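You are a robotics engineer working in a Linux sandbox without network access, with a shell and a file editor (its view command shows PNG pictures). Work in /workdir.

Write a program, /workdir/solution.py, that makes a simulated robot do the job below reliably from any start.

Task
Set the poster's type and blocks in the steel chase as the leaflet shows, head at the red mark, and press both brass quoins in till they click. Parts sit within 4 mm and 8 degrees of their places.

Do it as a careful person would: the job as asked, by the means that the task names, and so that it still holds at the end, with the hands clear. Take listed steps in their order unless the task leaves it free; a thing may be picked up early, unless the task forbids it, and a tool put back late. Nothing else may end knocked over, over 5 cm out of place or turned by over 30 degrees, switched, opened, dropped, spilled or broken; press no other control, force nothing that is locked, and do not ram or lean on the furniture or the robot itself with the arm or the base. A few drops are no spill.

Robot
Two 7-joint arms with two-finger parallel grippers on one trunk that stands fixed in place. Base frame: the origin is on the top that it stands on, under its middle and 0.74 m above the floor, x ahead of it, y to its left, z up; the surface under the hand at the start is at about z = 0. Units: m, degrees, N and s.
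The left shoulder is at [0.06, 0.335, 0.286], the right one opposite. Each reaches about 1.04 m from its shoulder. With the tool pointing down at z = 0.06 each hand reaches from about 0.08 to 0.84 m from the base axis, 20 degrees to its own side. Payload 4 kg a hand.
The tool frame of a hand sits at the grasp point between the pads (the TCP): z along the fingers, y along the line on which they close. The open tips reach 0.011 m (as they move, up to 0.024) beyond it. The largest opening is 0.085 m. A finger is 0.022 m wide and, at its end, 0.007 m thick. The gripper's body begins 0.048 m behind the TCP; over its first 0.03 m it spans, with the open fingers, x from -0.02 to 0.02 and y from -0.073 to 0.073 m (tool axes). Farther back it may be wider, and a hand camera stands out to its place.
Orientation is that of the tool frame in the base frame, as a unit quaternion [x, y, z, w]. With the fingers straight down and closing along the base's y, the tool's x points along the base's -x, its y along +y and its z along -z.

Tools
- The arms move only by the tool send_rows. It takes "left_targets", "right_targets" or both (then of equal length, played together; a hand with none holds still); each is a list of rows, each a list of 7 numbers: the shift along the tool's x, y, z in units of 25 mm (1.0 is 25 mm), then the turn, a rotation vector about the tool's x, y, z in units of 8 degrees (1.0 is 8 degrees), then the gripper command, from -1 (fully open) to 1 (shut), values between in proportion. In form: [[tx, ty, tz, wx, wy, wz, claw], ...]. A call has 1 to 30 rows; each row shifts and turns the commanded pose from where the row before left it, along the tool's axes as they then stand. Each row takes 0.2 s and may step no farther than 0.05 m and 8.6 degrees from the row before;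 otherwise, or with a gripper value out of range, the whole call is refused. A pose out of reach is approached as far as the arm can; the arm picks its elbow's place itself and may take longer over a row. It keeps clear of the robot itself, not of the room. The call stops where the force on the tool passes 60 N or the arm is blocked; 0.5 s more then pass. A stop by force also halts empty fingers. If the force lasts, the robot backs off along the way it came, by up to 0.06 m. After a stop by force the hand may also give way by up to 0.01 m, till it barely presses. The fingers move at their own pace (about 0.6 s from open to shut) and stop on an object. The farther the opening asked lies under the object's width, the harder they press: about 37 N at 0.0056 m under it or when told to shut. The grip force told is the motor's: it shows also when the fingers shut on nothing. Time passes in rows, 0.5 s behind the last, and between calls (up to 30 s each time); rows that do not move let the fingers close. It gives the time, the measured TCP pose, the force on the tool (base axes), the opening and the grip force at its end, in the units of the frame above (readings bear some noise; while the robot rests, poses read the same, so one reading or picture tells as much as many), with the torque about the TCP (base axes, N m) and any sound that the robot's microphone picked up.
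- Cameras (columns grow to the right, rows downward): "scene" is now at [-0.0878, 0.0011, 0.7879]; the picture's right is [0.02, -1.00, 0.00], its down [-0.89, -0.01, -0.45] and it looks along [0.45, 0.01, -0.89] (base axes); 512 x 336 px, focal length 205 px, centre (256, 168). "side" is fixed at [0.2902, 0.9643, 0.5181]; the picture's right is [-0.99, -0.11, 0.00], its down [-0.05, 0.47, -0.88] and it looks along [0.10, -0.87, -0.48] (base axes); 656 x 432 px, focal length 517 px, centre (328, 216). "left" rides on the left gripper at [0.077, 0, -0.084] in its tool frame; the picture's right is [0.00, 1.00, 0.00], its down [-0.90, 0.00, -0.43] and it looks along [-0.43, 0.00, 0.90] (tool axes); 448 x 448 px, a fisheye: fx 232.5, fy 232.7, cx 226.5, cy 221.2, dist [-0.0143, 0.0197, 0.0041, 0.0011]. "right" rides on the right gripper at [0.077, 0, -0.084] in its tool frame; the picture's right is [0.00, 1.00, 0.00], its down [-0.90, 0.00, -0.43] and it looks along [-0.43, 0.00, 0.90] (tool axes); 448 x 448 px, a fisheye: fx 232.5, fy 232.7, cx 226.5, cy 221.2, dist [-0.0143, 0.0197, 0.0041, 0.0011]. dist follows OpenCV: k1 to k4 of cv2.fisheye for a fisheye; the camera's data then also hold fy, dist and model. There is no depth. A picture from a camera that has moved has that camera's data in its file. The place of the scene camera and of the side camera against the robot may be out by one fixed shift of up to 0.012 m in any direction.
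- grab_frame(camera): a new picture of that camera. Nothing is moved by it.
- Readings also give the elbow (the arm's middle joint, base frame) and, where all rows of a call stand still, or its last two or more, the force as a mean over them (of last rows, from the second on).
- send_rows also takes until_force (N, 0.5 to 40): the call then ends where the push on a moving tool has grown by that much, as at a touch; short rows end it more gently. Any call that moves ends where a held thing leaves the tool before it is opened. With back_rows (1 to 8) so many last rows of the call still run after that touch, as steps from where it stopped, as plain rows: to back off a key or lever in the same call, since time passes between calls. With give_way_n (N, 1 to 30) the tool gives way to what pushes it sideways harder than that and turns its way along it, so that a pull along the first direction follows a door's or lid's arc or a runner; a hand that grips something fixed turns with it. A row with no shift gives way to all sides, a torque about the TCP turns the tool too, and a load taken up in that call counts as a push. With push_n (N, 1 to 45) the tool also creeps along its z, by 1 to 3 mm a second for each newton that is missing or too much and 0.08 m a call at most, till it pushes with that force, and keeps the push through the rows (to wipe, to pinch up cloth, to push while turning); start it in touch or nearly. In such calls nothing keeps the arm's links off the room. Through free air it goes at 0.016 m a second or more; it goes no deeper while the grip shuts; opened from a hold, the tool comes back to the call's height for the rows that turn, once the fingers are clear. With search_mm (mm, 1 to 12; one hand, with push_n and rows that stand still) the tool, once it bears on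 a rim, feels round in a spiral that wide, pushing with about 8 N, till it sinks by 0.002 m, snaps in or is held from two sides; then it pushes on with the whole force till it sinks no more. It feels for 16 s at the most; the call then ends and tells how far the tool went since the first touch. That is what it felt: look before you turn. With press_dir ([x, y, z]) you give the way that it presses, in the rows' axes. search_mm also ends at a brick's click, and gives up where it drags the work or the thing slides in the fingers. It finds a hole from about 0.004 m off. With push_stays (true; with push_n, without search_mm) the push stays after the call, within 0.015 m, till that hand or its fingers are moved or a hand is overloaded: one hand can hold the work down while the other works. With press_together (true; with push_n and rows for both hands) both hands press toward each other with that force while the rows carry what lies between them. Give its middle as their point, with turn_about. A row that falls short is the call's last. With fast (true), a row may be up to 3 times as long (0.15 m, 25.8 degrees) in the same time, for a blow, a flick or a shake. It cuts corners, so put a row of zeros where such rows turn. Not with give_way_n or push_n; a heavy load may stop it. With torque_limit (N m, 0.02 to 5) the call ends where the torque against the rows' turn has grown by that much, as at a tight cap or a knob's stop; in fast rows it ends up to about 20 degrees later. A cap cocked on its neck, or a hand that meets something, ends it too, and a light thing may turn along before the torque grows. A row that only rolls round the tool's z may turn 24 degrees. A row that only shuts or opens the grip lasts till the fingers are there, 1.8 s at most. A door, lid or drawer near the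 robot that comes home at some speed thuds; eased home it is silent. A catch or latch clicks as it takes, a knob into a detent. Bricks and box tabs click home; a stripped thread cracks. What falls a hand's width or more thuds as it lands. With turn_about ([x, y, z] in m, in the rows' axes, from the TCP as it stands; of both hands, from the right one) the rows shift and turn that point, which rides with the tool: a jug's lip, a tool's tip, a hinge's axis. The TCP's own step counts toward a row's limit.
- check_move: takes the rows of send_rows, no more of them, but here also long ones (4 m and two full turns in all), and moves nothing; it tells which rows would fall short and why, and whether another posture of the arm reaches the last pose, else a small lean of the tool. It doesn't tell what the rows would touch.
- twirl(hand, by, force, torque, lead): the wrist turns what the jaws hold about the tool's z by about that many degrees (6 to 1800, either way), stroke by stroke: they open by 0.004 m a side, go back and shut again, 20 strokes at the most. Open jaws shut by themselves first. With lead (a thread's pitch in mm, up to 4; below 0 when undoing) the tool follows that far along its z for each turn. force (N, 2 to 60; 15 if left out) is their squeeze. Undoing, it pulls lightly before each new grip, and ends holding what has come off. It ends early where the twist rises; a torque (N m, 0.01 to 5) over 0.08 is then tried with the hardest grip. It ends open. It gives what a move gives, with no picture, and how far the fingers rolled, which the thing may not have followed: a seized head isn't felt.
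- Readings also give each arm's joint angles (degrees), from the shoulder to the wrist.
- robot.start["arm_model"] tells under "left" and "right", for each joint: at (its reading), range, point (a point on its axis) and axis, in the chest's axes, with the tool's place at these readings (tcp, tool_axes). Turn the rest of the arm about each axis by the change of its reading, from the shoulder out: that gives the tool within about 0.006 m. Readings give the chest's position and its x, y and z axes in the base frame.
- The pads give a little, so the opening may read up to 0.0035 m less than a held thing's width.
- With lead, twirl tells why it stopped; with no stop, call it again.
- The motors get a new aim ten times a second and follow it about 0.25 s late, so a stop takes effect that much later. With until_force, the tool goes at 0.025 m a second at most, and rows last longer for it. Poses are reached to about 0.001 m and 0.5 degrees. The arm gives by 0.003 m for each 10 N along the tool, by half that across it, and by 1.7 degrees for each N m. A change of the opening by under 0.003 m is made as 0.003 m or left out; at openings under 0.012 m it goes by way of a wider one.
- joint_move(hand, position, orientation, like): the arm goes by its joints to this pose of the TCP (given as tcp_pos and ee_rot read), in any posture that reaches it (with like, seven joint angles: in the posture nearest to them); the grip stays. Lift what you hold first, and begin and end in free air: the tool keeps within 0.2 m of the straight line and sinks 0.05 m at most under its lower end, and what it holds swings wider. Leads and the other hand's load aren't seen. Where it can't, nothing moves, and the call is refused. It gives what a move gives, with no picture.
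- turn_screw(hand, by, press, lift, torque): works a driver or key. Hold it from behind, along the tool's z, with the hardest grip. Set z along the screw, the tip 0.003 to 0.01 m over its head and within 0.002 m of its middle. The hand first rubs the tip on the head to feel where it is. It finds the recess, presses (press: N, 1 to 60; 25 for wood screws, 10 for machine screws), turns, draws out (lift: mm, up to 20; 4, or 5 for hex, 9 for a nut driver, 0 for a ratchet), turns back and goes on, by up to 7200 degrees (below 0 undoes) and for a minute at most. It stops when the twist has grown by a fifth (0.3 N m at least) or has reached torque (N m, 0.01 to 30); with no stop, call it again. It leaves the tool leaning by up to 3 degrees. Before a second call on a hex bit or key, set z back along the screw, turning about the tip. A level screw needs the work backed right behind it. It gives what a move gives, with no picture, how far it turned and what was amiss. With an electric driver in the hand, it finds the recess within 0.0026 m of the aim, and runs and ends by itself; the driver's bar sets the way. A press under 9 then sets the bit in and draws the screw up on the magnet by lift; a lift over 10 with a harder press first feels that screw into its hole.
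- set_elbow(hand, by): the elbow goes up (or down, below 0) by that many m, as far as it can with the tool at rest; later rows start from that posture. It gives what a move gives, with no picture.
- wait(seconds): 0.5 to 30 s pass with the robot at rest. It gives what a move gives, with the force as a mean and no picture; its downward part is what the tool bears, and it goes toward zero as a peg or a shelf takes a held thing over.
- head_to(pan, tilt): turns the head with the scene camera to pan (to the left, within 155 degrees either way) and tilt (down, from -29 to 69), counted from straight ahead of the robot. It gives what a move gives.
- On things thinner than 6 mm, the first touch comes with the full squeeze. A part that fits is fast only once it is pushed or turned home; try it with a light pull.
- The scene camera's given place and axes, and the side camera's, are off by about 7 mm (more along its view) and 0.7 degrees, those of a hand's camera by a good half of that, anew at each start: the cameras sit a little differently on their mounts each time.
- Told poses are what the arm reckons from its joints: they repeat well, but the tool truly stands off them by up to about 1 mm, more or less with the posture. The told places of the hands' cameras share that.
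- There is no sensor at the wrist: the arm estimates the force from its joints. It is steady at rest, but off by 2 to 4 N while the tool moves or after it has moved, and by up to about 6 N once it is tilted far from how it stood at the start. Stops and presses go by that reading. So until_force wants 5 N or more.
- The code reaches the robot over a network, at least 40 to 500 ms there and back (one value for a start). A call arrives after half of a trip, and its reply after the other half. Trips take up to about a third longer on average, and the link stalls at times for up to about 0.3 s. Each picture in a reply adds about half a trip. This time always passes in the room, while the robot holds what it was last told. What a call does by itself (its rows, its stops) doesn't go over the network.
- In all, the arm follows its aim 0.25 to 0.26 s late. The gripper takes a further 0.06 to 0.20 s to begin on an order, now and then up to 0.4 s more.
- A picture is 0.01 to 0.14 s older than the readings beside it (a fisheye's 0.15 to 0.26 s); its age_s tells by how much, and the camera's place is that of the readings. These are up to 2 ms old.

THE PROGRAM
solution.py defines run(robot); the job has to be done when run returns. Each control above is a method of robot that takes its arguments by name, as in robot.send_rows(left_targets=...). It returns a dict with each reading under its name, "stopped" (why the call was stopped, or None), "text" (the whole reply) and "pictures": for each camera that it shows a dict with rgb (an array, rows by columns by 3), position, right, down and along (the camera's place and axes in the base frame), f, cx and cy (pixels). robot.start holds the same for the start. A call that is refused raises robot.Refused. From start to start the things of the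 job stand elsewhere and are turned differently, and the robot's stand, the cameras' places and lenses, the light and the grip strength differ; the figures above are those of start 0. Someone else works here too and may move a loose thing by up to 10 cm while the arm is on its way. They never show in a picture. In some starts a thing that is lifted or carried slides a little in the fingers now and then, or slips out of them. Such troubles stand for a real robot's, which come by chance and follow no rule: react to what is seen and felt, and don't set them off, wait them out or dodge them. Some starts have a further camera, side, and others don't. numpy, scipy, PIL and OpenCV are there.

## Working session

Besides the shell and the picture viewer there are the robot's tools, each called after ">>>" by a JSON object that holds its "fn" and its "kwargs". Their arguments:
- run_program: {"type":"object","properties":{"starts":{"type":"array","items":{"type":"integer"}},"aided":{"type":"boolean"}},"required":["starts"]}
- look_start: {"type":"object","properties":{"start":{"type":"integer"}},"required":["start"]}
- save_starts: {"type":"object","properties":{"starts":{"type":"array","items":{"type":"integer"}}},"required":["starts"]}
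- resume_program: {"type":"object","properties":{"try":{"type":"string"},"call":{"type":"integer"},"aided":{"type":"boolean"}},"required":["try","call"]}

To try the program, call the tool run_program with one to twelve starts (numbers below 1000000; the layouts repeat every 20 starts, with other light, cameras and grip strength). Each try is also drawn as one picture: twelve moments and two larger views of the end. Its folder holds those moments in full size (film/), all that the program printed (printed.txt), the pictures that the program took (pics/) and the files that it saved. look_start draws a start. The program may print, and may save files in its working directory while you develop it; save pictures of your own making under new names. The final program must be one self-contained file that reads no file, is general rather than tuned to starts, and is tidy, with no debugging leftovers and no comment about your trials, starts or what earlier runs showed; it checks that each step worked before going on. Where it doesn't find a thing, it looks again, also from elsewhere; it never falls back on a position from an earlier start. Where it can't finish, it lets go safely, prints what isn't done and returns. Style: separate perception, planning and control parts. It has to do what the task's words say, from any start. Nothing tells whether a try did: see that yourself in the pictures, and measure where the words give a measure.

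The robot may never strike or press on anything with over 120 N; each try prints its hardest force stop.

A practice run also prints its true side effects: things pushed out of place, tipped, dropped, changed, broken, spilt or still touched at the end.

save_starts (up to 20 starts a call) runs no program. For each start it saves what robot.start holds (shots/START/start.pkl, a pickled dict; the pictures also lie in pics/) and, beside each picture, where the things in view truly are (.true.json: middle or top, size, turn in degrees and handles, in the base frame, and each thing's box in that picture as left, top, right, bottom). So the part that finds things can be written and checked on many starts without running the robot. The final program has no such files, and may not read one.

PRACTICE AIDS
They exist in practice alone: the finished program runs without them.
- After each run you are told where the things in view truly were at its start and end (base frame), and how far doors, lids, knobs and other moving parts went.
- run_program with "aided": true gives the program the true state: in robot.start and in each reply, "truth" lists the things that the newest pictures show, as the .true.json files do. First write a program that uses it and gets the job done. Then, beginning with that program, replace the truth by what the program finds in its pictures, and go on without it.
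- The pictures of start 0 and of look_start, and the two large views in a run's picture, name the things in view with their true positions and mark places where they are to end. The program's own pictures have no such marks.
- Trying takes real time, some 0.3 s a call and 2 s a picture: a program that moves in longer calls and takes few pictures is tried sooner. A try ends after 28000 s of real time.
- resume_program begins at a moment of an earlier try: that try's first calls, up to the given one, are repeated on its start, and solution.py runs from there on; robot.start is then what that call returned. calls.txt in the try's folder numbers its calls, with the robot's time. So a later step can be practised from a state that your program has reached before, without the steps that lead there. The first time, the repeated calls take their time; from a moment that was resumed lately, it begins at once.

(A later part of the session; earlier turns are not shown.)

View /workdir/v/a.png

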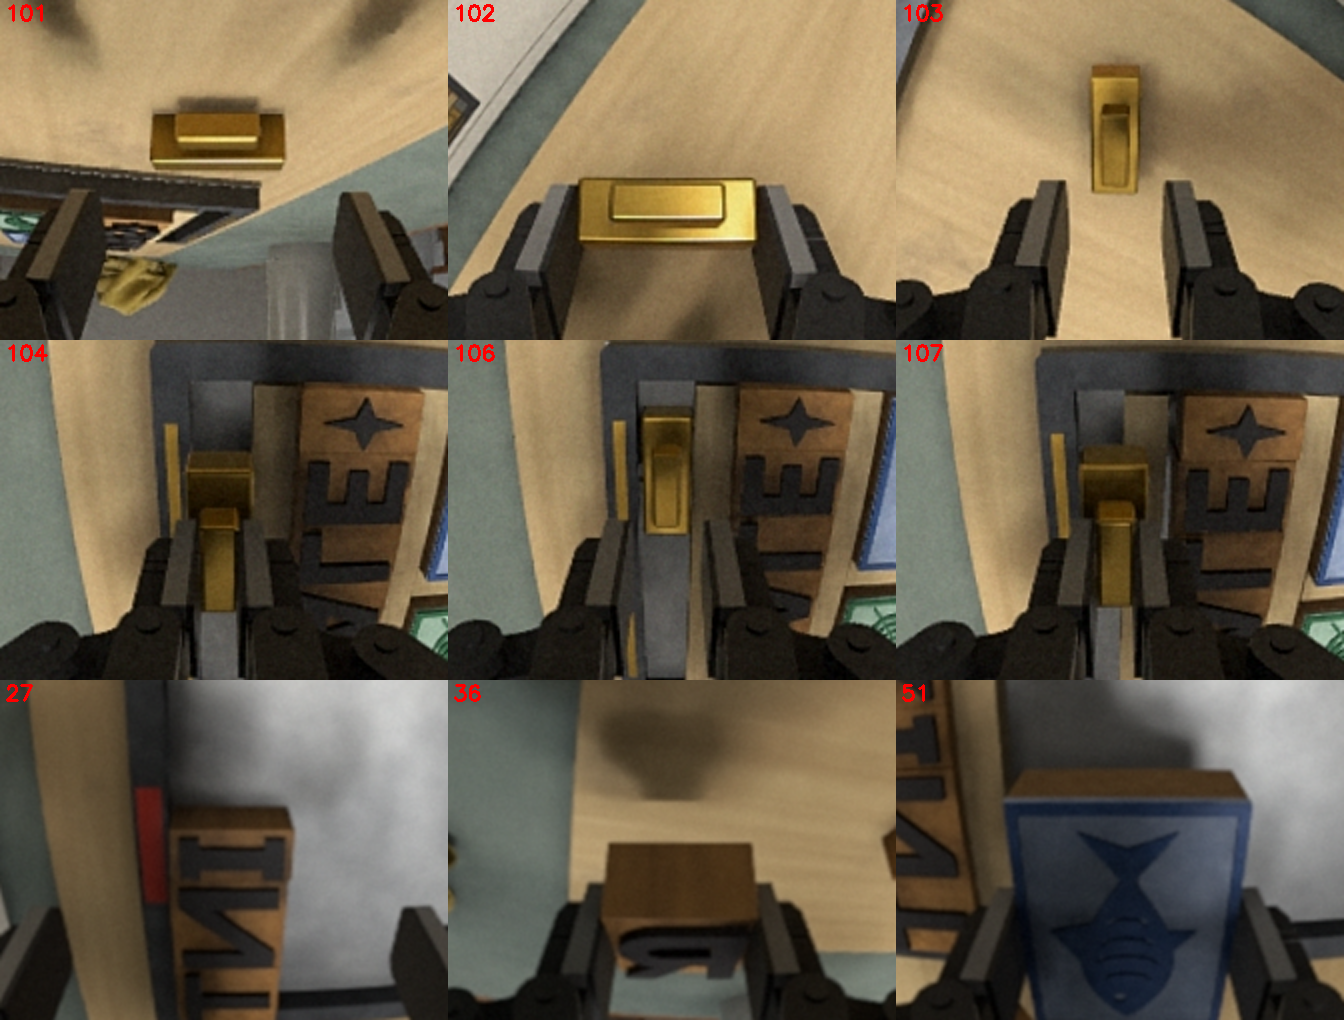

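```bash
cd /workdir; ls; ls src runs; wc -l src/*
```

```text
base.py
cal.pkl
col.pkl
col.py
col2.py
dev.py
dump_truth.py
ed.py
m1.py
m2.py
m3.py
m4.pkl
m4.py
m5.py
m6.py
m7.py
met.py
mk.sh
o1.txt
o2.txt
pics
prep.py
quoins.pkl
runs
shots
show.py
solution.py
src
start0
t1.py
t2.py
t3.py
t4.py
t5.py
v
runs:
002_start0
003_start0
004_start0
005_start0
006_start0
007_start20
007_start21
007_start23
007_start24
007_start25
007_start26
007_start27
007_start30
007_start35
007_start36
007_start38
007_start39
008_start20

src:
a_head.py
b_things.py
c_view.py
d_find.py
e_arm.py
f_plan.py
g_ctl.py
h_job.py
t_survey.py
z_dev.py
  126 src/a_head.py
  209 src/b_things.py
  276 src/c_view.py
  351 src/d_find.py
   85 src/e_arm.py
  255 src/f_plan.py
  115 src/g_ctl.py
  237 src/h_job.py
   32 src/t_survey.py
   48 src/z_dev.py
 1734 total
```

```bash
cd /workdir; cat src/a_head.py src/b_things.py src/c_view.py
```

```text
"""Sets the poster forme in the steel chase and locks it with the two quoins.

Lengths are in millimetres and angles in degrees; a pose is a 4 x 4 matrix in the base frame.
The file has four parts: what the things look like, perception, planning and control.
"""
import functools
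import itertools
import math
from collections import namedtuple

import cv2
import numpy as np
from scipy import ndimage
from scipy.optimize import linear_sum_assignment
from scipy.spatial.transform import Rotation

X, Y, Z = np.eye(3)


def pose(rotation=np.eye(3), place=(0, 0, 0)):
    result = np.eye(4)
    result[:3, :3], result[:3, 3] = rotation, place
    return result


def shift(x=0.0, y=0.0, z=0.0):
    return pose(place=(x, y, z))


def turn(vector):
    """The pose that turns by a rotation vector."""
    return pose(cv2.Rodrigues(np.radians(np.asarray(vector, float)))[0])


def inverse(frame):
    return pose(frame[:3, :3].T, -frame[:3, :3].T @ frame[:3, 3])


def apply(frame, points):
    return np.asarray(points) @ frame[:3, :3].T + frame[:3, 3]


def rotation_vector(frame):
    return Rotation.from_matrix(frame[:3, :3]).as_rotvec(degrees=True)


def nudged(frame, step):
    """The pose shifted along and turned about its own axes by a vector of six."""
    return frame @ shift(*step[:3]) @ turn(step[3:])


def offset(frame, other):
    """The vector of six that nudges one pose onto the other."""
    between = inverse(frame) @ other
    return np.concatenate([between[:3, 3], rotation_vector(between)])


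def apart(frame, other):
    """Distance and angle between two poses."""
    step = offset(frame, other)
    return np.linalg.norm(step[:3]), np.linalg.norm(step[3:])


def unit(vectors):
    return vectors / (np.linalg.norm(vectors, axis=-1, keepdims=True) + 1e-12)


def heading(vector):
    return math.degrees(math.atan2(vector[1], vector[0]))


def wrapped(angle):
    return (angle + 180) % 360 - 180


def swing(start, end):
    """The rotation vector of the shortest turn from one direction to another."""
    normal = np.cross(start, end)
    return unit(normal) * math.degrees(math.atan2(np.linalg.norm(normal), start @ end))


class Boxes(namedtuple("Boxes", "frames halves")):
    """A body made of boxes: the pose of each one's middle and its half sizes."""

    @staticmethod
    def spanning(*spans):
        spans = np.array(spans, float)
        return Boxes(np.array([shift(*middle) for middle in spans.mean(2)]), np.ptp(spans, axis=2) / 2)

    @staticmethod
    def joined(bodies):
        return Boxes(*(np.concatenate(arrays) for arrays in zip(*bodies)))

    def at(self, frame):
        return Boxes(frame @ self.frames, self.halves)

    def only(self, chosen):
        return Boxes(self.frames[chosen], self.halves[chosen])

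    def points(self, count=2):
        """A lattice of points in each box; two a side gives the corners."""
        lattice = np.array(list(itertools.product(np.linspace(-1, 1, count), repeat=3)))
        turned = (lattice * self.halves[:, None]) @ self.frames[:, :3, :3].transpose(0, 2, 1)
        return turned + self.frames[:, None, :3, 3]

    def hide(self, points, eye, grown=-0.2):
        """For each point, whether a box lies between it and the eye."""
        start = (points - self.frames[:, None, :3, 3]) @ self.frames[:, :3, :3]
        way = (eye - points) @ self.frames[:, :3, :3] + 1e-9
        half = self.halves[:, None] + grown
        near, far = (-half - start) / way, (half - start) / way
        enter, leave = np.minimum(near, far).max(2), np.maximum(near, far).min(2)
        return (np.maximum(enter, 0) < np.minimum(leave, 1)).any(0)

    def gap(self, other, enough=40.0):
        """The least gap to another body along separating axes, up to `enough`; negative on overlap."""
        between = other.frames[None, :, :3, 3] - self.frames[:, None, :3, 3]
        extents = [np.einsum("nij,nj->ni", np.abs(body.frames[:, :3, :3]), body.halves) for body in (self, other)]
        i, j = np.nonzero((np.abs(between) - extents[0][:, None] - extents[1]).max(2) < enough)
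        mine, theirs = self.frames[i, :3, :3].transpose(0, 2, 1), other.frames[j, :3, :3].transpose(0, 2, 1)
        crossed = np.cross(mine[:, :, None], theirs[:, None]).reshape(-1, 9, 3)
        axes = np.concatenate([mine, theirs, unit(crossed + 1e-6)], axis=1).transpose(0, 2, 1)
        reach = self.halves[i, None] @ np.abs(mine @ axes) + other.halves[j, None] @ np.abs(theirs @ axes)
        return (np.abs(between[i, j, None] @ axes) - reach).max(axis=(1, 2)).min(initial=enough)


# ======================================================================================
# The things: their shapes, and the forme that the leaflet shows
# ======================================================================================

TABLE, PALE, BROWN, INK, BLUE, GREEN, BRASS = range(7)

# Points along edges. An outer edge shows where either of its two faces does, any other where
# both do. `dark` points to the darker side where that is known, and is zero elsewhere.
Edges = namedtuple("Edges", "points along face other_face outer dark")


def edge(start, end, spacing, face, other_face, outer=False, dark=(0, 0, 0)):
    start, end = np.array(start, float), np.array(end, float)
    count = max(1, round(np.linalg.norm(end - start) / spacing))
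    return [(start + (end - start) * (i + 0.5) / count, unit(end - start), face, other_face, outer, dark)
            for i in range(count)]


def box_edges(span, spacing):
    samples = []
    for axis, first, second in itertools.product(range(3), (0, 1), (0, 1)):
        a, b = (axis + 1) % 3, (axis + 2) % 3
        ends = np.zeros((2, 3))
        ends[:, axis], ends[:, a], ends[:, b] = span[axis], span[a][first], span[b][second]
        samples += edge(*ends, spacing, np.eye(3)[a] * (2 * first - 1), np.eye(3)[b] * (2 * second - 1), True)
    return samples


def outline_edges(outline, foot, top, spacing, darker=1):
    """The edges of a flat or raised figure that lies to the left of its outline."""
    samples = []
    for start, end in zip(outline, outline[1:] + outline[:1]):
        inward = np.cross(Z, unit(np.subtract((*end, 0), (*start, 0))))
        for height, wall in [(top, Z)] if top == foot else [(top, inward), (foot, -inward)]:
            samples += edge((*start, height), (*end, height), spacing, Z, wall, dark=darker * inward)
    return samples


def bundled(samples):
    return Edges(*(np.array(column) for column in zip(*samples)))


def rectangle(left, right, low, high):
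    return [(left, low), (right, low), (right, high), (left, high)]


def arc(x, y, radius, start, end):
    angles = np.radians(np.linspace(start, end, 9 if radius > 5 else 5))
    return [(x + radius * math.cos(angle), y + radius * math.sin(angle)) for angle in angles]


def half_turned(outline):
    return outline + [(-x, -y) for x, y in outline]


class Shape:
    """A kind of part. Its frame is in the middle of its body: x along the line, y to the head, z up."""

    def __init__(self, name, size, top, sides, figure=(), relief=0.0, knob=None, reversible=False):
        self.name, self.top, self.sides, self.reversible = name, top, sides, reversible
        self.figure, self.relief = figure, relief
        self.half = np.array(size) / 2
        width, length, height = self.half
        self.spans = [((-width, width), (-length, length), (-height, height))]
        if knob:
            self.spans.append(((-knob[0] / 2, knob[0] / 2), (-knob[1] / 2, knob[1] / 2), (height, height + knob[2])))
        self.solid = self.bulk = Boxes.spanning(*self.spans)
        if relief:
            raised = ((2 - width, width - 2), (3 - length, length - 3), (height, height + relief))
            self.bulk = Boxes.spanning(*self.spans, raised)
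        blank = np.ones((401, 401), np.uint8)
        if figure:
            cv2.fillPoly(blank, [np.round(np.array(line) * 5 + 200).astype(np.int32) for line in figure], 0)
        self.ink_distances = cv2.distanceTransform(blank, cv2.DIST_L2, 3) / 5
        self.is_stick, self.is_quoin = top == PALE, top == BRASS
        ways = (90,) if reversible else (90, -90)
        lengthwise, crosswise = (X, Y) if width > length else (Y, X)
        self.postures = [[np.eye(4)], [], []] if self.is_stick else [
            [np.eye(4)], [turn(way * lengthwise) for way in ways], [turn(way * crosswise) for way in ways + (180,)]]

    @functools.lru_cache(maxsize=None)
    def surface(self):
        """Points spread over the faces, with their normals, materials and shares of the area."""
        samples = []
        for span, axis, side in itertools.product(self.spans, range(3), (0, 1)):
            on_top = (axis, side) == (2, 1)
            spacing = 3.3 if on_top and self.figure else 7.0
            ticks = [np.linspace(low, high, 2 * round((high - low) / spacing) + 1)[1::2] for low, high in span]
            ticks[axis] = [span[axis][side]]
            for point in np.array(list(itertools.product(*ticks))):
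                raised = on_top and self.relief > 0 and self.inked(point)
                samples.append((point + raised * self.relief * Z, np.eye(3)[axis] * (2 * side - 1),
                                INK if raised else self.top if on_top else self.sides, spacing ** 2))
        return tuple(np.array(column) for column in zip(*samples))

    def inked(self, points, margin=0.0):
        cells = np.clip(np.round(points[..., :2] * 5 + 200), 0, 400).astype(int)
        return self.ink_distances[cells[..., 1], cells[..., 0]] <= margin

    @functools.lru_cache(maxsize=None)
    def edges(self, spacing=1.6):
        width, length, height = self.half
        samples = [sample for span in self.spans for sample in box_edges(span, spacing)]
        if self.relief:
            for outline in self.figure:
                samples += outline_edges(outline, height, height + self.relief, spacing)
        elif self.figure:
            border = rectangle(3.2 - width, width - 3.2, 3.2 - length, length - 3.2)
            samples += outline_edges(border[::-1], height - 0.8, height, spacing)
        return bundled(samples)

    def hides(self, points, eye):
        hidden = self.solid.hide(points, eye)
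        if self.relief and eye[2] > self.half[2] + self.relief:
            blur = ~self.inked(points, 1.0) * np.linalg.norm(eye) / 110
            for level in self.half[2] + self.relief * np.array([0.5, 0.99]):
                share = (level - points[:, 2]) / (eye[2] - points[:, 2])
                hidden |= (share > 0) & self.inked(points + share[:, None] * (eye - points), blur)
        return hidden


class Chase:
    """The steel frame. Its own frame is in the middle of its floor, y toward the red mark."""

    inner = np.array([80.25, 98.2])
    outer = np.array([92.3, 110.2])
    foot, rim = -4.5, 11.5
    head_mark = (-22.2, 22.2, 100.4, 110.2)
    quoin_marks = [(-66.2, -17.9, -106.6, -102.4), (17.9, 66.2, -106.6, -102.4)]

    def __init__(self):
        (x, y), (far_x, far_y), height = self.inner, self.outer, (self.foot, self.rim)
        self.solid = self.bulk = Boxes.spanning(
            ((-far_x, -x), (-far_y, far_y), height), ((x, far_x), (-far_y, far_y), height),
            ((-far_x, far_x), (-far_y, -y), height), ((-far_x, far_x), (y, far_y), height),
            ((-far_x, far_x), (-far_y, far_y), (self.foot, 0)))

    @functools.lru_cache(maxsize=None)
    def edges(self, spacing=3.0):
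        (x, y), (far_x, far_y) = self.inner, self.outer
        samples = outline_edges(rectangle(-far_x, far_x, -far_y, far_y), self.rim, self.rim, spacing, 0)
        samples += outline_edges(rectangle(-x, x, -y, y), self.rim, self.rim, spacing, 0)
        samples += outline_edges(rectangle(-x, x, -y, y), 0, 0, spacing, -1)
        for mark in [self.head_mark] + self.quoin_marks:
            samples += outline_edges(rectangle(*mark), self.rim + 0.1, self.rim + 0.1, spacing, 0)
        return bundled(samples)

    def hides(self, points, eye):
        return self.solid.hide(points, eye)


class OpenPads:
    """The outline of the two open finger pads in the tool's frame, as the hand's camera sees it."""

    @staticmethod
    def edges():
        samples = []
        for side in (-1, 1):
            inside, outside = 42.66 * side, 49.07 * side
            samples += edge((-10.9, inside, -20), (-10.9, inside, 6), 1, X, X, dark=X)
            samples += edge((-6, inside, 11.05), (6, inside, 11.05), 1, X, X, dark=-Z)
            samples += edge((11, inside + side, 7.6), (11, outside - side, 7.6), 0.5, X, X, dark=-Z)
            samples += edge((11, outside, 0), (11, outside, 6), 1, X, X, dark=-side * Y)
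        return bundled(samples)

    @staticmethod
    def hides(points, _eye):
        return np.zeros(len(points), bool)


def wood_type(name, width, *figure, reversible=False):
    return Shape(name, (width, 40, 20), BROWN, BROWN, figure, relief=3.0, reversible=reversible)


CHASE = Chase()
T = wood_type("letter T", 33.6, [(-3.75, -17), (3.75, -17), (3.75, 10), (14.6, 10), (14.6, 17), (-14.6, 17),
                                 (-14.6, 10), (-3.75, 10)])
N = wood_type("letter N", 38.9, half_turned([(-17.3, -17), (-9.7, -17), (9.8, 5.9), (9.8, -17), (17.3, -17)]),
              reversible=True)
I = wood_type("letter I", 18.8, half_turned([(-7.2, -17), (7.2, -17), (7.2, -10.7), (3.75, -10.7), (3.75, 10.7),
                                             (7.2, 10.7)]), reversible=True)
R = wood_type("letter R", 35.2, [(-15.3, -17), (-7.2, -17), (2.8, -5), (8, -5), (8, -17), (15.4, -17), (15.4, 17)]
              + arc(-3.3, 6, 11.1, 90, 254), [(8, 10), (8, 2)] + arc(-3.3, 6, 4.1, 270, 90))
P = wood_type("letter P", 32.0, [(6.4, -5), (6.4, -17), (13.9, -17), (13.9, 17)] + arc(-2.3, 6, 11.1, 90, 270),
              [(6.4, 10), (6.4, 2)] + arc(-2.3, 6, 4.1, 270, 90))
E = wood_type("letter E", 26.4, [(-11.1, -17), (11.1, -17), (11.1, 17), (-11.1, 17), (-11.1, 10), (3.6, 10),
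                                 (3.6, 3.3), (-8, 3.3), (-8, -3.3), (3.6, -3.3), (3.6, -10), (-11.1, -10)])
L = wood_type("letter L", 24.9, [(-10.3, -17), (10.3, -17), (10.3, 17), (2.8, 17), (2.8, -10), (-10.3, -10)])
A = wood_type("letter A", 36.0, [(-15.7, -17), (-8.2, -17), (-6, -10.2), (6, -10.2), (8.2, -17), (15.7, -17),
                                 (4.7, 17), (-4.7, 17)], [(-3.9, -3.7), (0, 8.4), (3.9, -3.7)])
S = wood_type("letter S", 27.8, half_turned([(11.6, -17), (11.6, -10)] + arc(-1.2, -6.75, 3.35, 270, 90)
                                            + arc(1.2, 6.75, 10.35, -90, 90)), reversible=True)
STAR = wood_type("star ornament", 21.2, half_turned([(0, -14), (2.4, -3.3), (8.8, 0), (2.4, 3.3)]), reversible=True)
FISH = Shape("fish block", (72, 54, 23), BLUE, BROWN,
             [[(-29, 0), (-22, -6.8), (-14, -11), (-4, -11.9), (2.3, -17), (2, -10), (17, -1.3), (29, -11), (25, 0),
               (29, 11), (17, 1.3), (4.5, 8.9), (1.9, 18.8), (-7.5, 11.9), (-14, 11), (-22, 6.8)]])
FERN = Shape("fern block", (72, 54, 23), GREEN, BROWN,
             [[(-24, -7.5), (-14, -12), (-8, -9.5), (-1, -4), (8, 1), (28, 6.3), (19, 11.5), (4, 14), (-10, 12),
               (-21, 8), (-26.5, 3)]])
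LONG_STICK = Shape("long stick", (159, 14, 14), PALE, PALE, reversible=True)
SHORT_STICK = Shape("short stick", (14.6, 54, 14), PALE, PALE, reversible=True)
QUOIN = Shape("quoin", (47.6, 17.7, 14), BRASS, BRASS, knob=(27.3, 10.6, 11), reversible=True)

# The leaflet's steps from the head down, each line from left to right as seen from the foot.
LEAFLET = [[T, N, I, R, P], [LONG_STICK], [FISH, SHORT_STICK, FERN], [LONG_STICK],
           [STAR, E, L, A, S, STAR], [LONG_STICK], [QUOIN, QUOIN]]
BOARD_TOP = 6.0


# ======================================================================================
# The hand's shape
# ======================================================================================

WIDE_OPEN = 85.0
CAMERA_PLACE = np.array([77.0, 0.0, -84.0])
PAD_HALF_WIDTH, PAD_THICKNESS = 11.0, 7.0


def tip_reach(opening):
    """How far the finger tips stand beyond the tool's origin."""
    return math.sqrt(57.5 ** 2 - (opening / 2 - 5.7) ** 2) - 33.0


@functools.lru_cache(maxsize=200)
def hand_body(opening):
    """The hand in the tool's frame: five boxes for each finger, the palm, then what lies behind it."""
    tip, inside = tip_reach(opening), opening / 2
    knuckle = max((58 - inside) / math.sin(math.radians(27)), 40)
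    finger = Boxes.joined([
        Boxes.spanning(((-PAD_HALF_WIDTH, PAD_HALF_WIDTH), (inside, inside + PAD_THICKNESS), (tip - 38, tip)),
                       ((-8, 8), (inside + 1, inside + 14), (tip - 40, tip - 6)),
                       ((-19.5, 19.5), (inside, inside + 29), (-90, tip - 38))),
        Boxes.spanning(((-10, 10), (-8, 0), (-34, 0)), ((-19.5, 19.5), (-25, 0), (-knuckle, -34))).at(
            shift(0, inside + 14, tip - 9.5) @ turn(27 * X))])
    return Boxes.joined([finger, finger.at(turn(180 * Z)), Boxes.spanning(
        ((-20, 20), (-60, 60), (-106, -55)), ((-38, 38), (-38, 38), (-265, -104)), ((-56, -30), (-18, 18), (-124, -85)),
        ((36, 101), (-15, 15), (-132, -83)), ((30, 82), (-48, 48), (-174, -140)), ((-48, 48), (-48, 48), (-360, -265)))])


# ======================================================================================
# Perception
# ======================================================================================


class Camera:
    """What is learnt about one camera: how it truly sits on its mount, and how it renders the board's wood."""

    def __init__(self):
        self.error = np.eye(4)
        self.wood = None


class View:
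    """One picture, with the place it was taken from and the pixels that the robot does not cover."""

    def __init__(self, picture, camera, limbs, tool=None, opening=WIDE_OPEN):
        axes = Rotation.from_matrix(np.column_stack([picture[key] for key in ("right", "down", "along")]))
        self.told = pose(axes.as_matrix(), 1000 * np.array(picture["position"]))
        self.camera, self.tool = camera, tool
        self.image = np.asarray(picture["rgb"], np.float32)
        self.focal = np.array([picture["f"], picture.get("fy", picture["f"])], np.float32)
        self.centre = np.array([picture["cx"], picture["cy"]], np.float32)
        self.fisheye = [float(k) for k in picture["dist"]] if picture.get("model") == "fisheye" else None
        self.open = self._open_pixels(limbs, opening)

    @property
    def frame(self):
        return self.told @ self.camera.error

    @property
    def eye(self):
        return self.frame[:3, 3]

    def lens(self, x, y, z):
        """Column and row of points given in the camera's own axes."""
        if self.fisheye:
            radius = np.sqrt(x * x + y * y) + 1e-6
            angle = np.arctan2(radius, z)
            square, (k1, k2, k3, k4) = angle * angle, self.fisheye
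            scale = angle * (1 + square * (k1 + square * (k2 + square * (k3 + square * k4)))) / radius
        else:
            scale = 1 / np.maximum(z, 1)
        return self.centre[0] + self.focal[0] * x * scale, self.centre[1] + self.focal[1] * y * scale

    def project(self, points):
        return np.stack(self.lens(*np.moveaxis(apply(inverse(self.frame), points), -1, 0)), axis=-1)

    def sample(self, pixels, image=None):
        """Interpolated values at a two-dimensional array of pixel positions."""
        return cv2.remap(self.image if image is None else image, pixels.astype(np.float32), None,
                         cv2.INTER_CUBIC, borderMode=cv2.BORDER_REPLICATE)

    def shows(self, pixels):
        cells = np.clip(np.round(pixels), 0, np.array(self.open.shape[::-1]) - 1).astype(int)
        return self.open[cells[..., 1], cells[..., 0]]

    def _open_pixels(self, limbs, opening):
        rows, columns = self.image.shape[:2]
        covered = np.full((rows, columns), 1 if self.fisheye else 0, np.uint8)
        cv2.circle(covered, (columns // 2, rows // 2), int(0.56 * columns), 0, -1)
        cv2.rectangle(covered, (0, 0), (columns - 1, rows - 1), 1, 3)
        for start, end, radius in limbs:
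            for point in np.linspace(start, end, 25):
                way = point - self.eye
                if way @ self.frame[:3, 2] > max(radius, 0.3 * np.linalg.norm(way)):
                    across = unit(np.cross(way, X))
                    ring = [point + apply(turn(unit(way) * angle), radius * across) for angle in range(0, 360, 45)]
                    cv2.fillConvexPoly(covered, self.project(ring).astype(np.int32), 1)
        if self.tool is not None:
            for box in hand_body(round(opening)).only(slice(11)).at(self.tool).points(3):
                cv2.fillConvexPoly(covered, cv2.convexHull(self.project(box).astype(np.int32)), 1)
        return cv2.dilate(covered, np.ones((5, 5), np.uint8)) == 0


# ---- Fitting a shape's edges to pictures ----

# For each edge point in sight: how far off the nearest edge in the picture is (pixels), how clear
# that edge is (0 to 1), and how its place changes as the point moves (pixels a millimetre).
Matches = namedtuple("Matches", "points miss weight slope")


def edges_in_sight(shape, frame, view, others):
    edges, eye = shape.edges(), apply(inverse(frame), view.eye)
    toward = unit(eye - edges.points)
    facing = np.stack([(toward * edges.face).sum(1), (toward * edges.other_face).sum(1)])
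    most, least = facing.max(0), facing.min(0)
    chosen = np.where(edges.outer, (most > 0.15) & ((least < 0) | (least > 0.12)), (least > 0) & (most > 0.15))
    chosen &= ~shape.hides(edges.points, eye) & (np.abs((toward * edges.along).sum(1)) < 0.97)
    points = apply(frame, edges.points)
    chosen &= view.shows(view.project(points))
    if others is not None and chosen.any():
        chosen[chosen] = ~others.hide(points[chosen] + 2 * unit(view.eye - points[chosen]), view.eye, 0.5)
    return points[chosen], edges.along[chosen] @ frame[:3, :3].T, edges.dark[chosen] @ frame[:3, :3].T


def match_edges(shape, frame, view, reach, others=None):
    points, along, dark = edges_in_sight(shape, frame, view, others)
    if not len(points):
        return Matches(points, np.zeros(0), np.zeros(0), points)
    pixels = view.project(points)
    change = view.project(points[:, None] + 0.5 * np.eye(3)) - view.project(points[:, None] - 0.5 * np.eye(3))
    tangent = unit(np.einsum("ni,nij->nj", along, change))
    normal = tangent[:, ::-1] * (-1, 1)
    slope = np.einsum("nij,nj->ni", change, normal)
    steps = np.arange(-reach - 1, reach + 1.01, 0.25)
    line = pixels[:, None] + steps[:, None] * normal[:, None]
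    profile = sum(view.sample(line + side * tangent[:, None]) for side in (-1.2, 0, 1.2)) / 3
    rise = (profile[:, 4:] - profile[:, :-4]) / (profile.mean(axis=(1, 2), keepdims=True) + 25)
    strength = np.linalg.norm(rise, axis=2)
    before, here, after = strength[:, :-2], strength[:, 1:-1], strength[:, 2:]
    right_way = rise[:, 1:-1, 0] * (slope * dark).sum(1)[:, None] <= 0
    steps = steps[3:-3]
    appeal = ((here >= before) & (here > after) & right_way) * here * np.exp(-1.4 * (steps / reach) ** 2)
    best = np.arange(len(points)), appeal.argmax(1)
    bend = np.minimum(before[best] - 2 * here[best] + after[best], -1e-9)
    miss = steps[best[1]] + np.clip(0.125 * (before[best] - after[best]) / bend, -0.25, 0.25)
    return Matches(points, miss, (appeal[best] > 0) * np.clip((here[best] - 0.035) / 0.1, 0, 1), slope)


def leverage(matches, frame):
    """How the matched edges move in the picture when they are nudged in the given frame."""
    slope, arm = matches.slope @ frame[:3, :3], apply(inverse(frame), matches.points)
    return np.hstack([slope, np.radians(np.cross(arm, slope))])


def robust_step(rows, matches, drift, slack, scale):
    """The step that best closes the misses, held back by how far the unknowns may drift."""
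    rows = np.vstack(rows)
    miss, weight = (np.concatenate([getattr(each, key) for each in matches]) for key in ("miss", "weight"))
    stiffness, step = 1 / np.square(slack), np.zeros(len(drift))
    for _ in range(5):
        weighted = rows.T * (weight / (1 + ((miss - rows @ step) / scale) ** 2))
        step = np.linalg.solve(weighted @ rows + np.diag(stiffness), weighted @ miss - stiffness * drift)
    return step


def fit_edges(shape, guess, views, slack, others=None, reaches=(4, 3, 2, 1.5)):
    """The pose near the guess at which the shape's edges lie on those in the pictures."""
    frame = guess
    for reach in reaches:
        matches = [match_edges(shape, frame, view, reach, others) for view in views]
        rows = [leverage(each, frame) for each in matches]
        frame = nudged(frame, robust_step(rows, matches, offset(guess, frame), slack, reach / 3))
    return frame


def edge_support(shape, frame, views, others=None):
    """The share of the shape's edge points in sight that the pictures bear out, and their number."""
    matches = [match_edges(shape, frame, view, 2, others) for view in views]
    found = np.concatenate([(np.abs(each.miss) < 0.9) * np.minimum(4 * each.weight, 1) for each in matches])
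    return (found.mean() if len(found) else 0.0), len(found)


# ---- Finding the chase, and learning the cameras from it ----


def table_grid(cell, height):
    """Points over the table top: rows run along x and columns along y."""
    x, y = np.meshgrid(np.arange(0, 760, cell), np.arange(-800, 800, cell), indexing="ij")
    return np.stack([x, y, np.full(x.shape, height)], axis=-1).astype(float)


def chase_looks(image):
    """Brightness and two hues, which tell wood, steel and the red mark apart in any light."""
    red, green, blue = np.moveaxis(np.log(np.maximum(image, 0) + 12), -1, 0)
    return np.stack([0.3 * green, 1.5 * (red - green), 1.5 * (green - blue)], axis=-1).astype(np.float32)


def spot_chase(view):
    """The chase's rough pose anywhere in the view and how like it the picture is there (up to 1)."""
    cell, span = 4, 39
    grid = table_grid(cell, BOARD_TOP - CHASE.foot + CHASE.rim)
    plan = chase_looks(view.sample(view.project(grid), cv2.GaussianBlur(view.image, (0, 0), 0.6)))
    drawing = np.full((8 * span + 1, 8 * span + 1, 3), (190, 155, 105), np.float32)
    (x, y), (far_x, far_y) = CHASE.inner, CHASE.outer
    patches = [((-far_x, far_x, -far_y, far_y), (65, 62, 62)), ((-x, x, -y, y), (140, 133, 128)),
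               (CHASE.head_mark, (200, 65, 55))] + [(mark, (190, 150, 70)) for mark in CHASE.quoin_marks]
    for patch, colour in patches:
        left, right, low, high = np.round(np.array(patch) + cell * span).astype(int)
        drawing[left:right, low:high] = colour
    drawing, best = chase_looks(cv2.GaussianBlur(drawing, (0, 0), 2.5)), (-1, None)
    for yaw in range(0, 360, 5):
        warp = cv2.getRotationMatrix2D((cell * span, cell * span), yaw, 1) / cell
        template = cv2.warpAffine(drawing, warp, (2 * span + 1,) * 2, borderMode=cv2.BORDER_REPLICATE)[5:-5, 5:-5]
        _, likeness, _, (column, row) = cv2.minMaxLoc(cv2.matchTemplate(plan, template, cv2.TM_CCOEFF_NORMED))
        if likeness > best[0]:
            best = likeness, shift(*grid[row + span - 5, column + span - 5] - CHASE.rim * Z) @ turn(yaw * Z)
    return best[1], best[0]


def wood_colour(views, chase):
    """The colour of the board round the chase."""
    x, y = CHASE.outer + 22
    ring = apply(chase, bundled(outline_edges(rectangle(-x, x, -y, y), CHASE.foot, CHASE.foot, 4)).points)
    seen = [view.sample(view.project(ring[None]))[0][view.shows(view.project(ring))] for view in views]
    logs = np.log(np.maximum(np.concatenate(seen), 1))
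    level = logs.mean(1, keepdims=True)
    unclipped = logs[:, 0] <= max(math.log(215), np.percentile(logs[:, 0], 15))
    return np.exp(np.median((logs - level)[unclipped], axis=0) + np.median(level)).astype(np.float32)


def calibrate(camera, views, chase):
    """Finds how a hand camera sits from its pictures of the chase and of its own open fingers.

    Returns the chase's pose."""
    pads, first = OpenPads(), views[0]
    blend = View.__new__(View)
    blend.__dict__.update(first.__dict__, image=sum(view.image for view in views) / len(views),
                          open=np.ones_like(first.open))

    def pad_match(place):
        camera.error = shift(*place)
        matches = match_edges(pads, first.tool, blend, 4)
        return (matches.weight * np.exp(-(matches.miss / 3) ** 2)).sum()

    sideways = np.arange(-6, 6.1, 1.5)
    camera.error = shift(*max(itertools.product(sideways, sideways, np.arange(-15, 15.1, 3)), key=pad_match))
    slack = np.array([3, 3, 6, 0.5, 0.5, 0.5, 30, 30, 0.5, 0.1, 0.1, 10])

    def adjust(frame, pictures, reaches):
        level = frame
        for reach in reaches:
            matches = [match_edges(pads, first.tool, blend, reach)]
            rows = [np.hstack([-leverage(matches[0], blend.frame), np.zeros((len(matches[0].miss), 6))])]
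            for view in pictures:
                found = match_edges(CHASE, frame, view, reach)
                matches.append(found._replace(weight=0.2 * found.weight))
                rows.append(np.hstack([-leverage(found, view.frame), leverage(found, frame)]))
            drift = np.concatenate([offset(np.eye(4), camera.error), offset(level, frame)])
            step = robust_step(rows, matches, drift, slack, reach / 3)
            camera.error, frame = nudged(camera.error, step[:6]), nudged(frame, step[6:])
        return frame

    adjust(chase, [], (4, 3, 2))
    return adjust(snap_chase(chase, first), views, (4, 4, 3, 3, 2, 2, 2))


def snap_chase(guess, view, others=None):
    """The chase's exact pose from a guess that may be a finger's breadth out."""
    slack = (20, 20, 0.1, 0.02, 0.02, 10)
    fits = [fit_edges(CHASE, guess @ shift(x, y), [view], slack, others, (8, 6, 4, 2))
            for x, y in itertools.product((-16, -8, 0, 8, 16), repeat=2)]
    return max(fits, key=lambda frame: edge_support(CHASE, frame, [view], others)[0])
```

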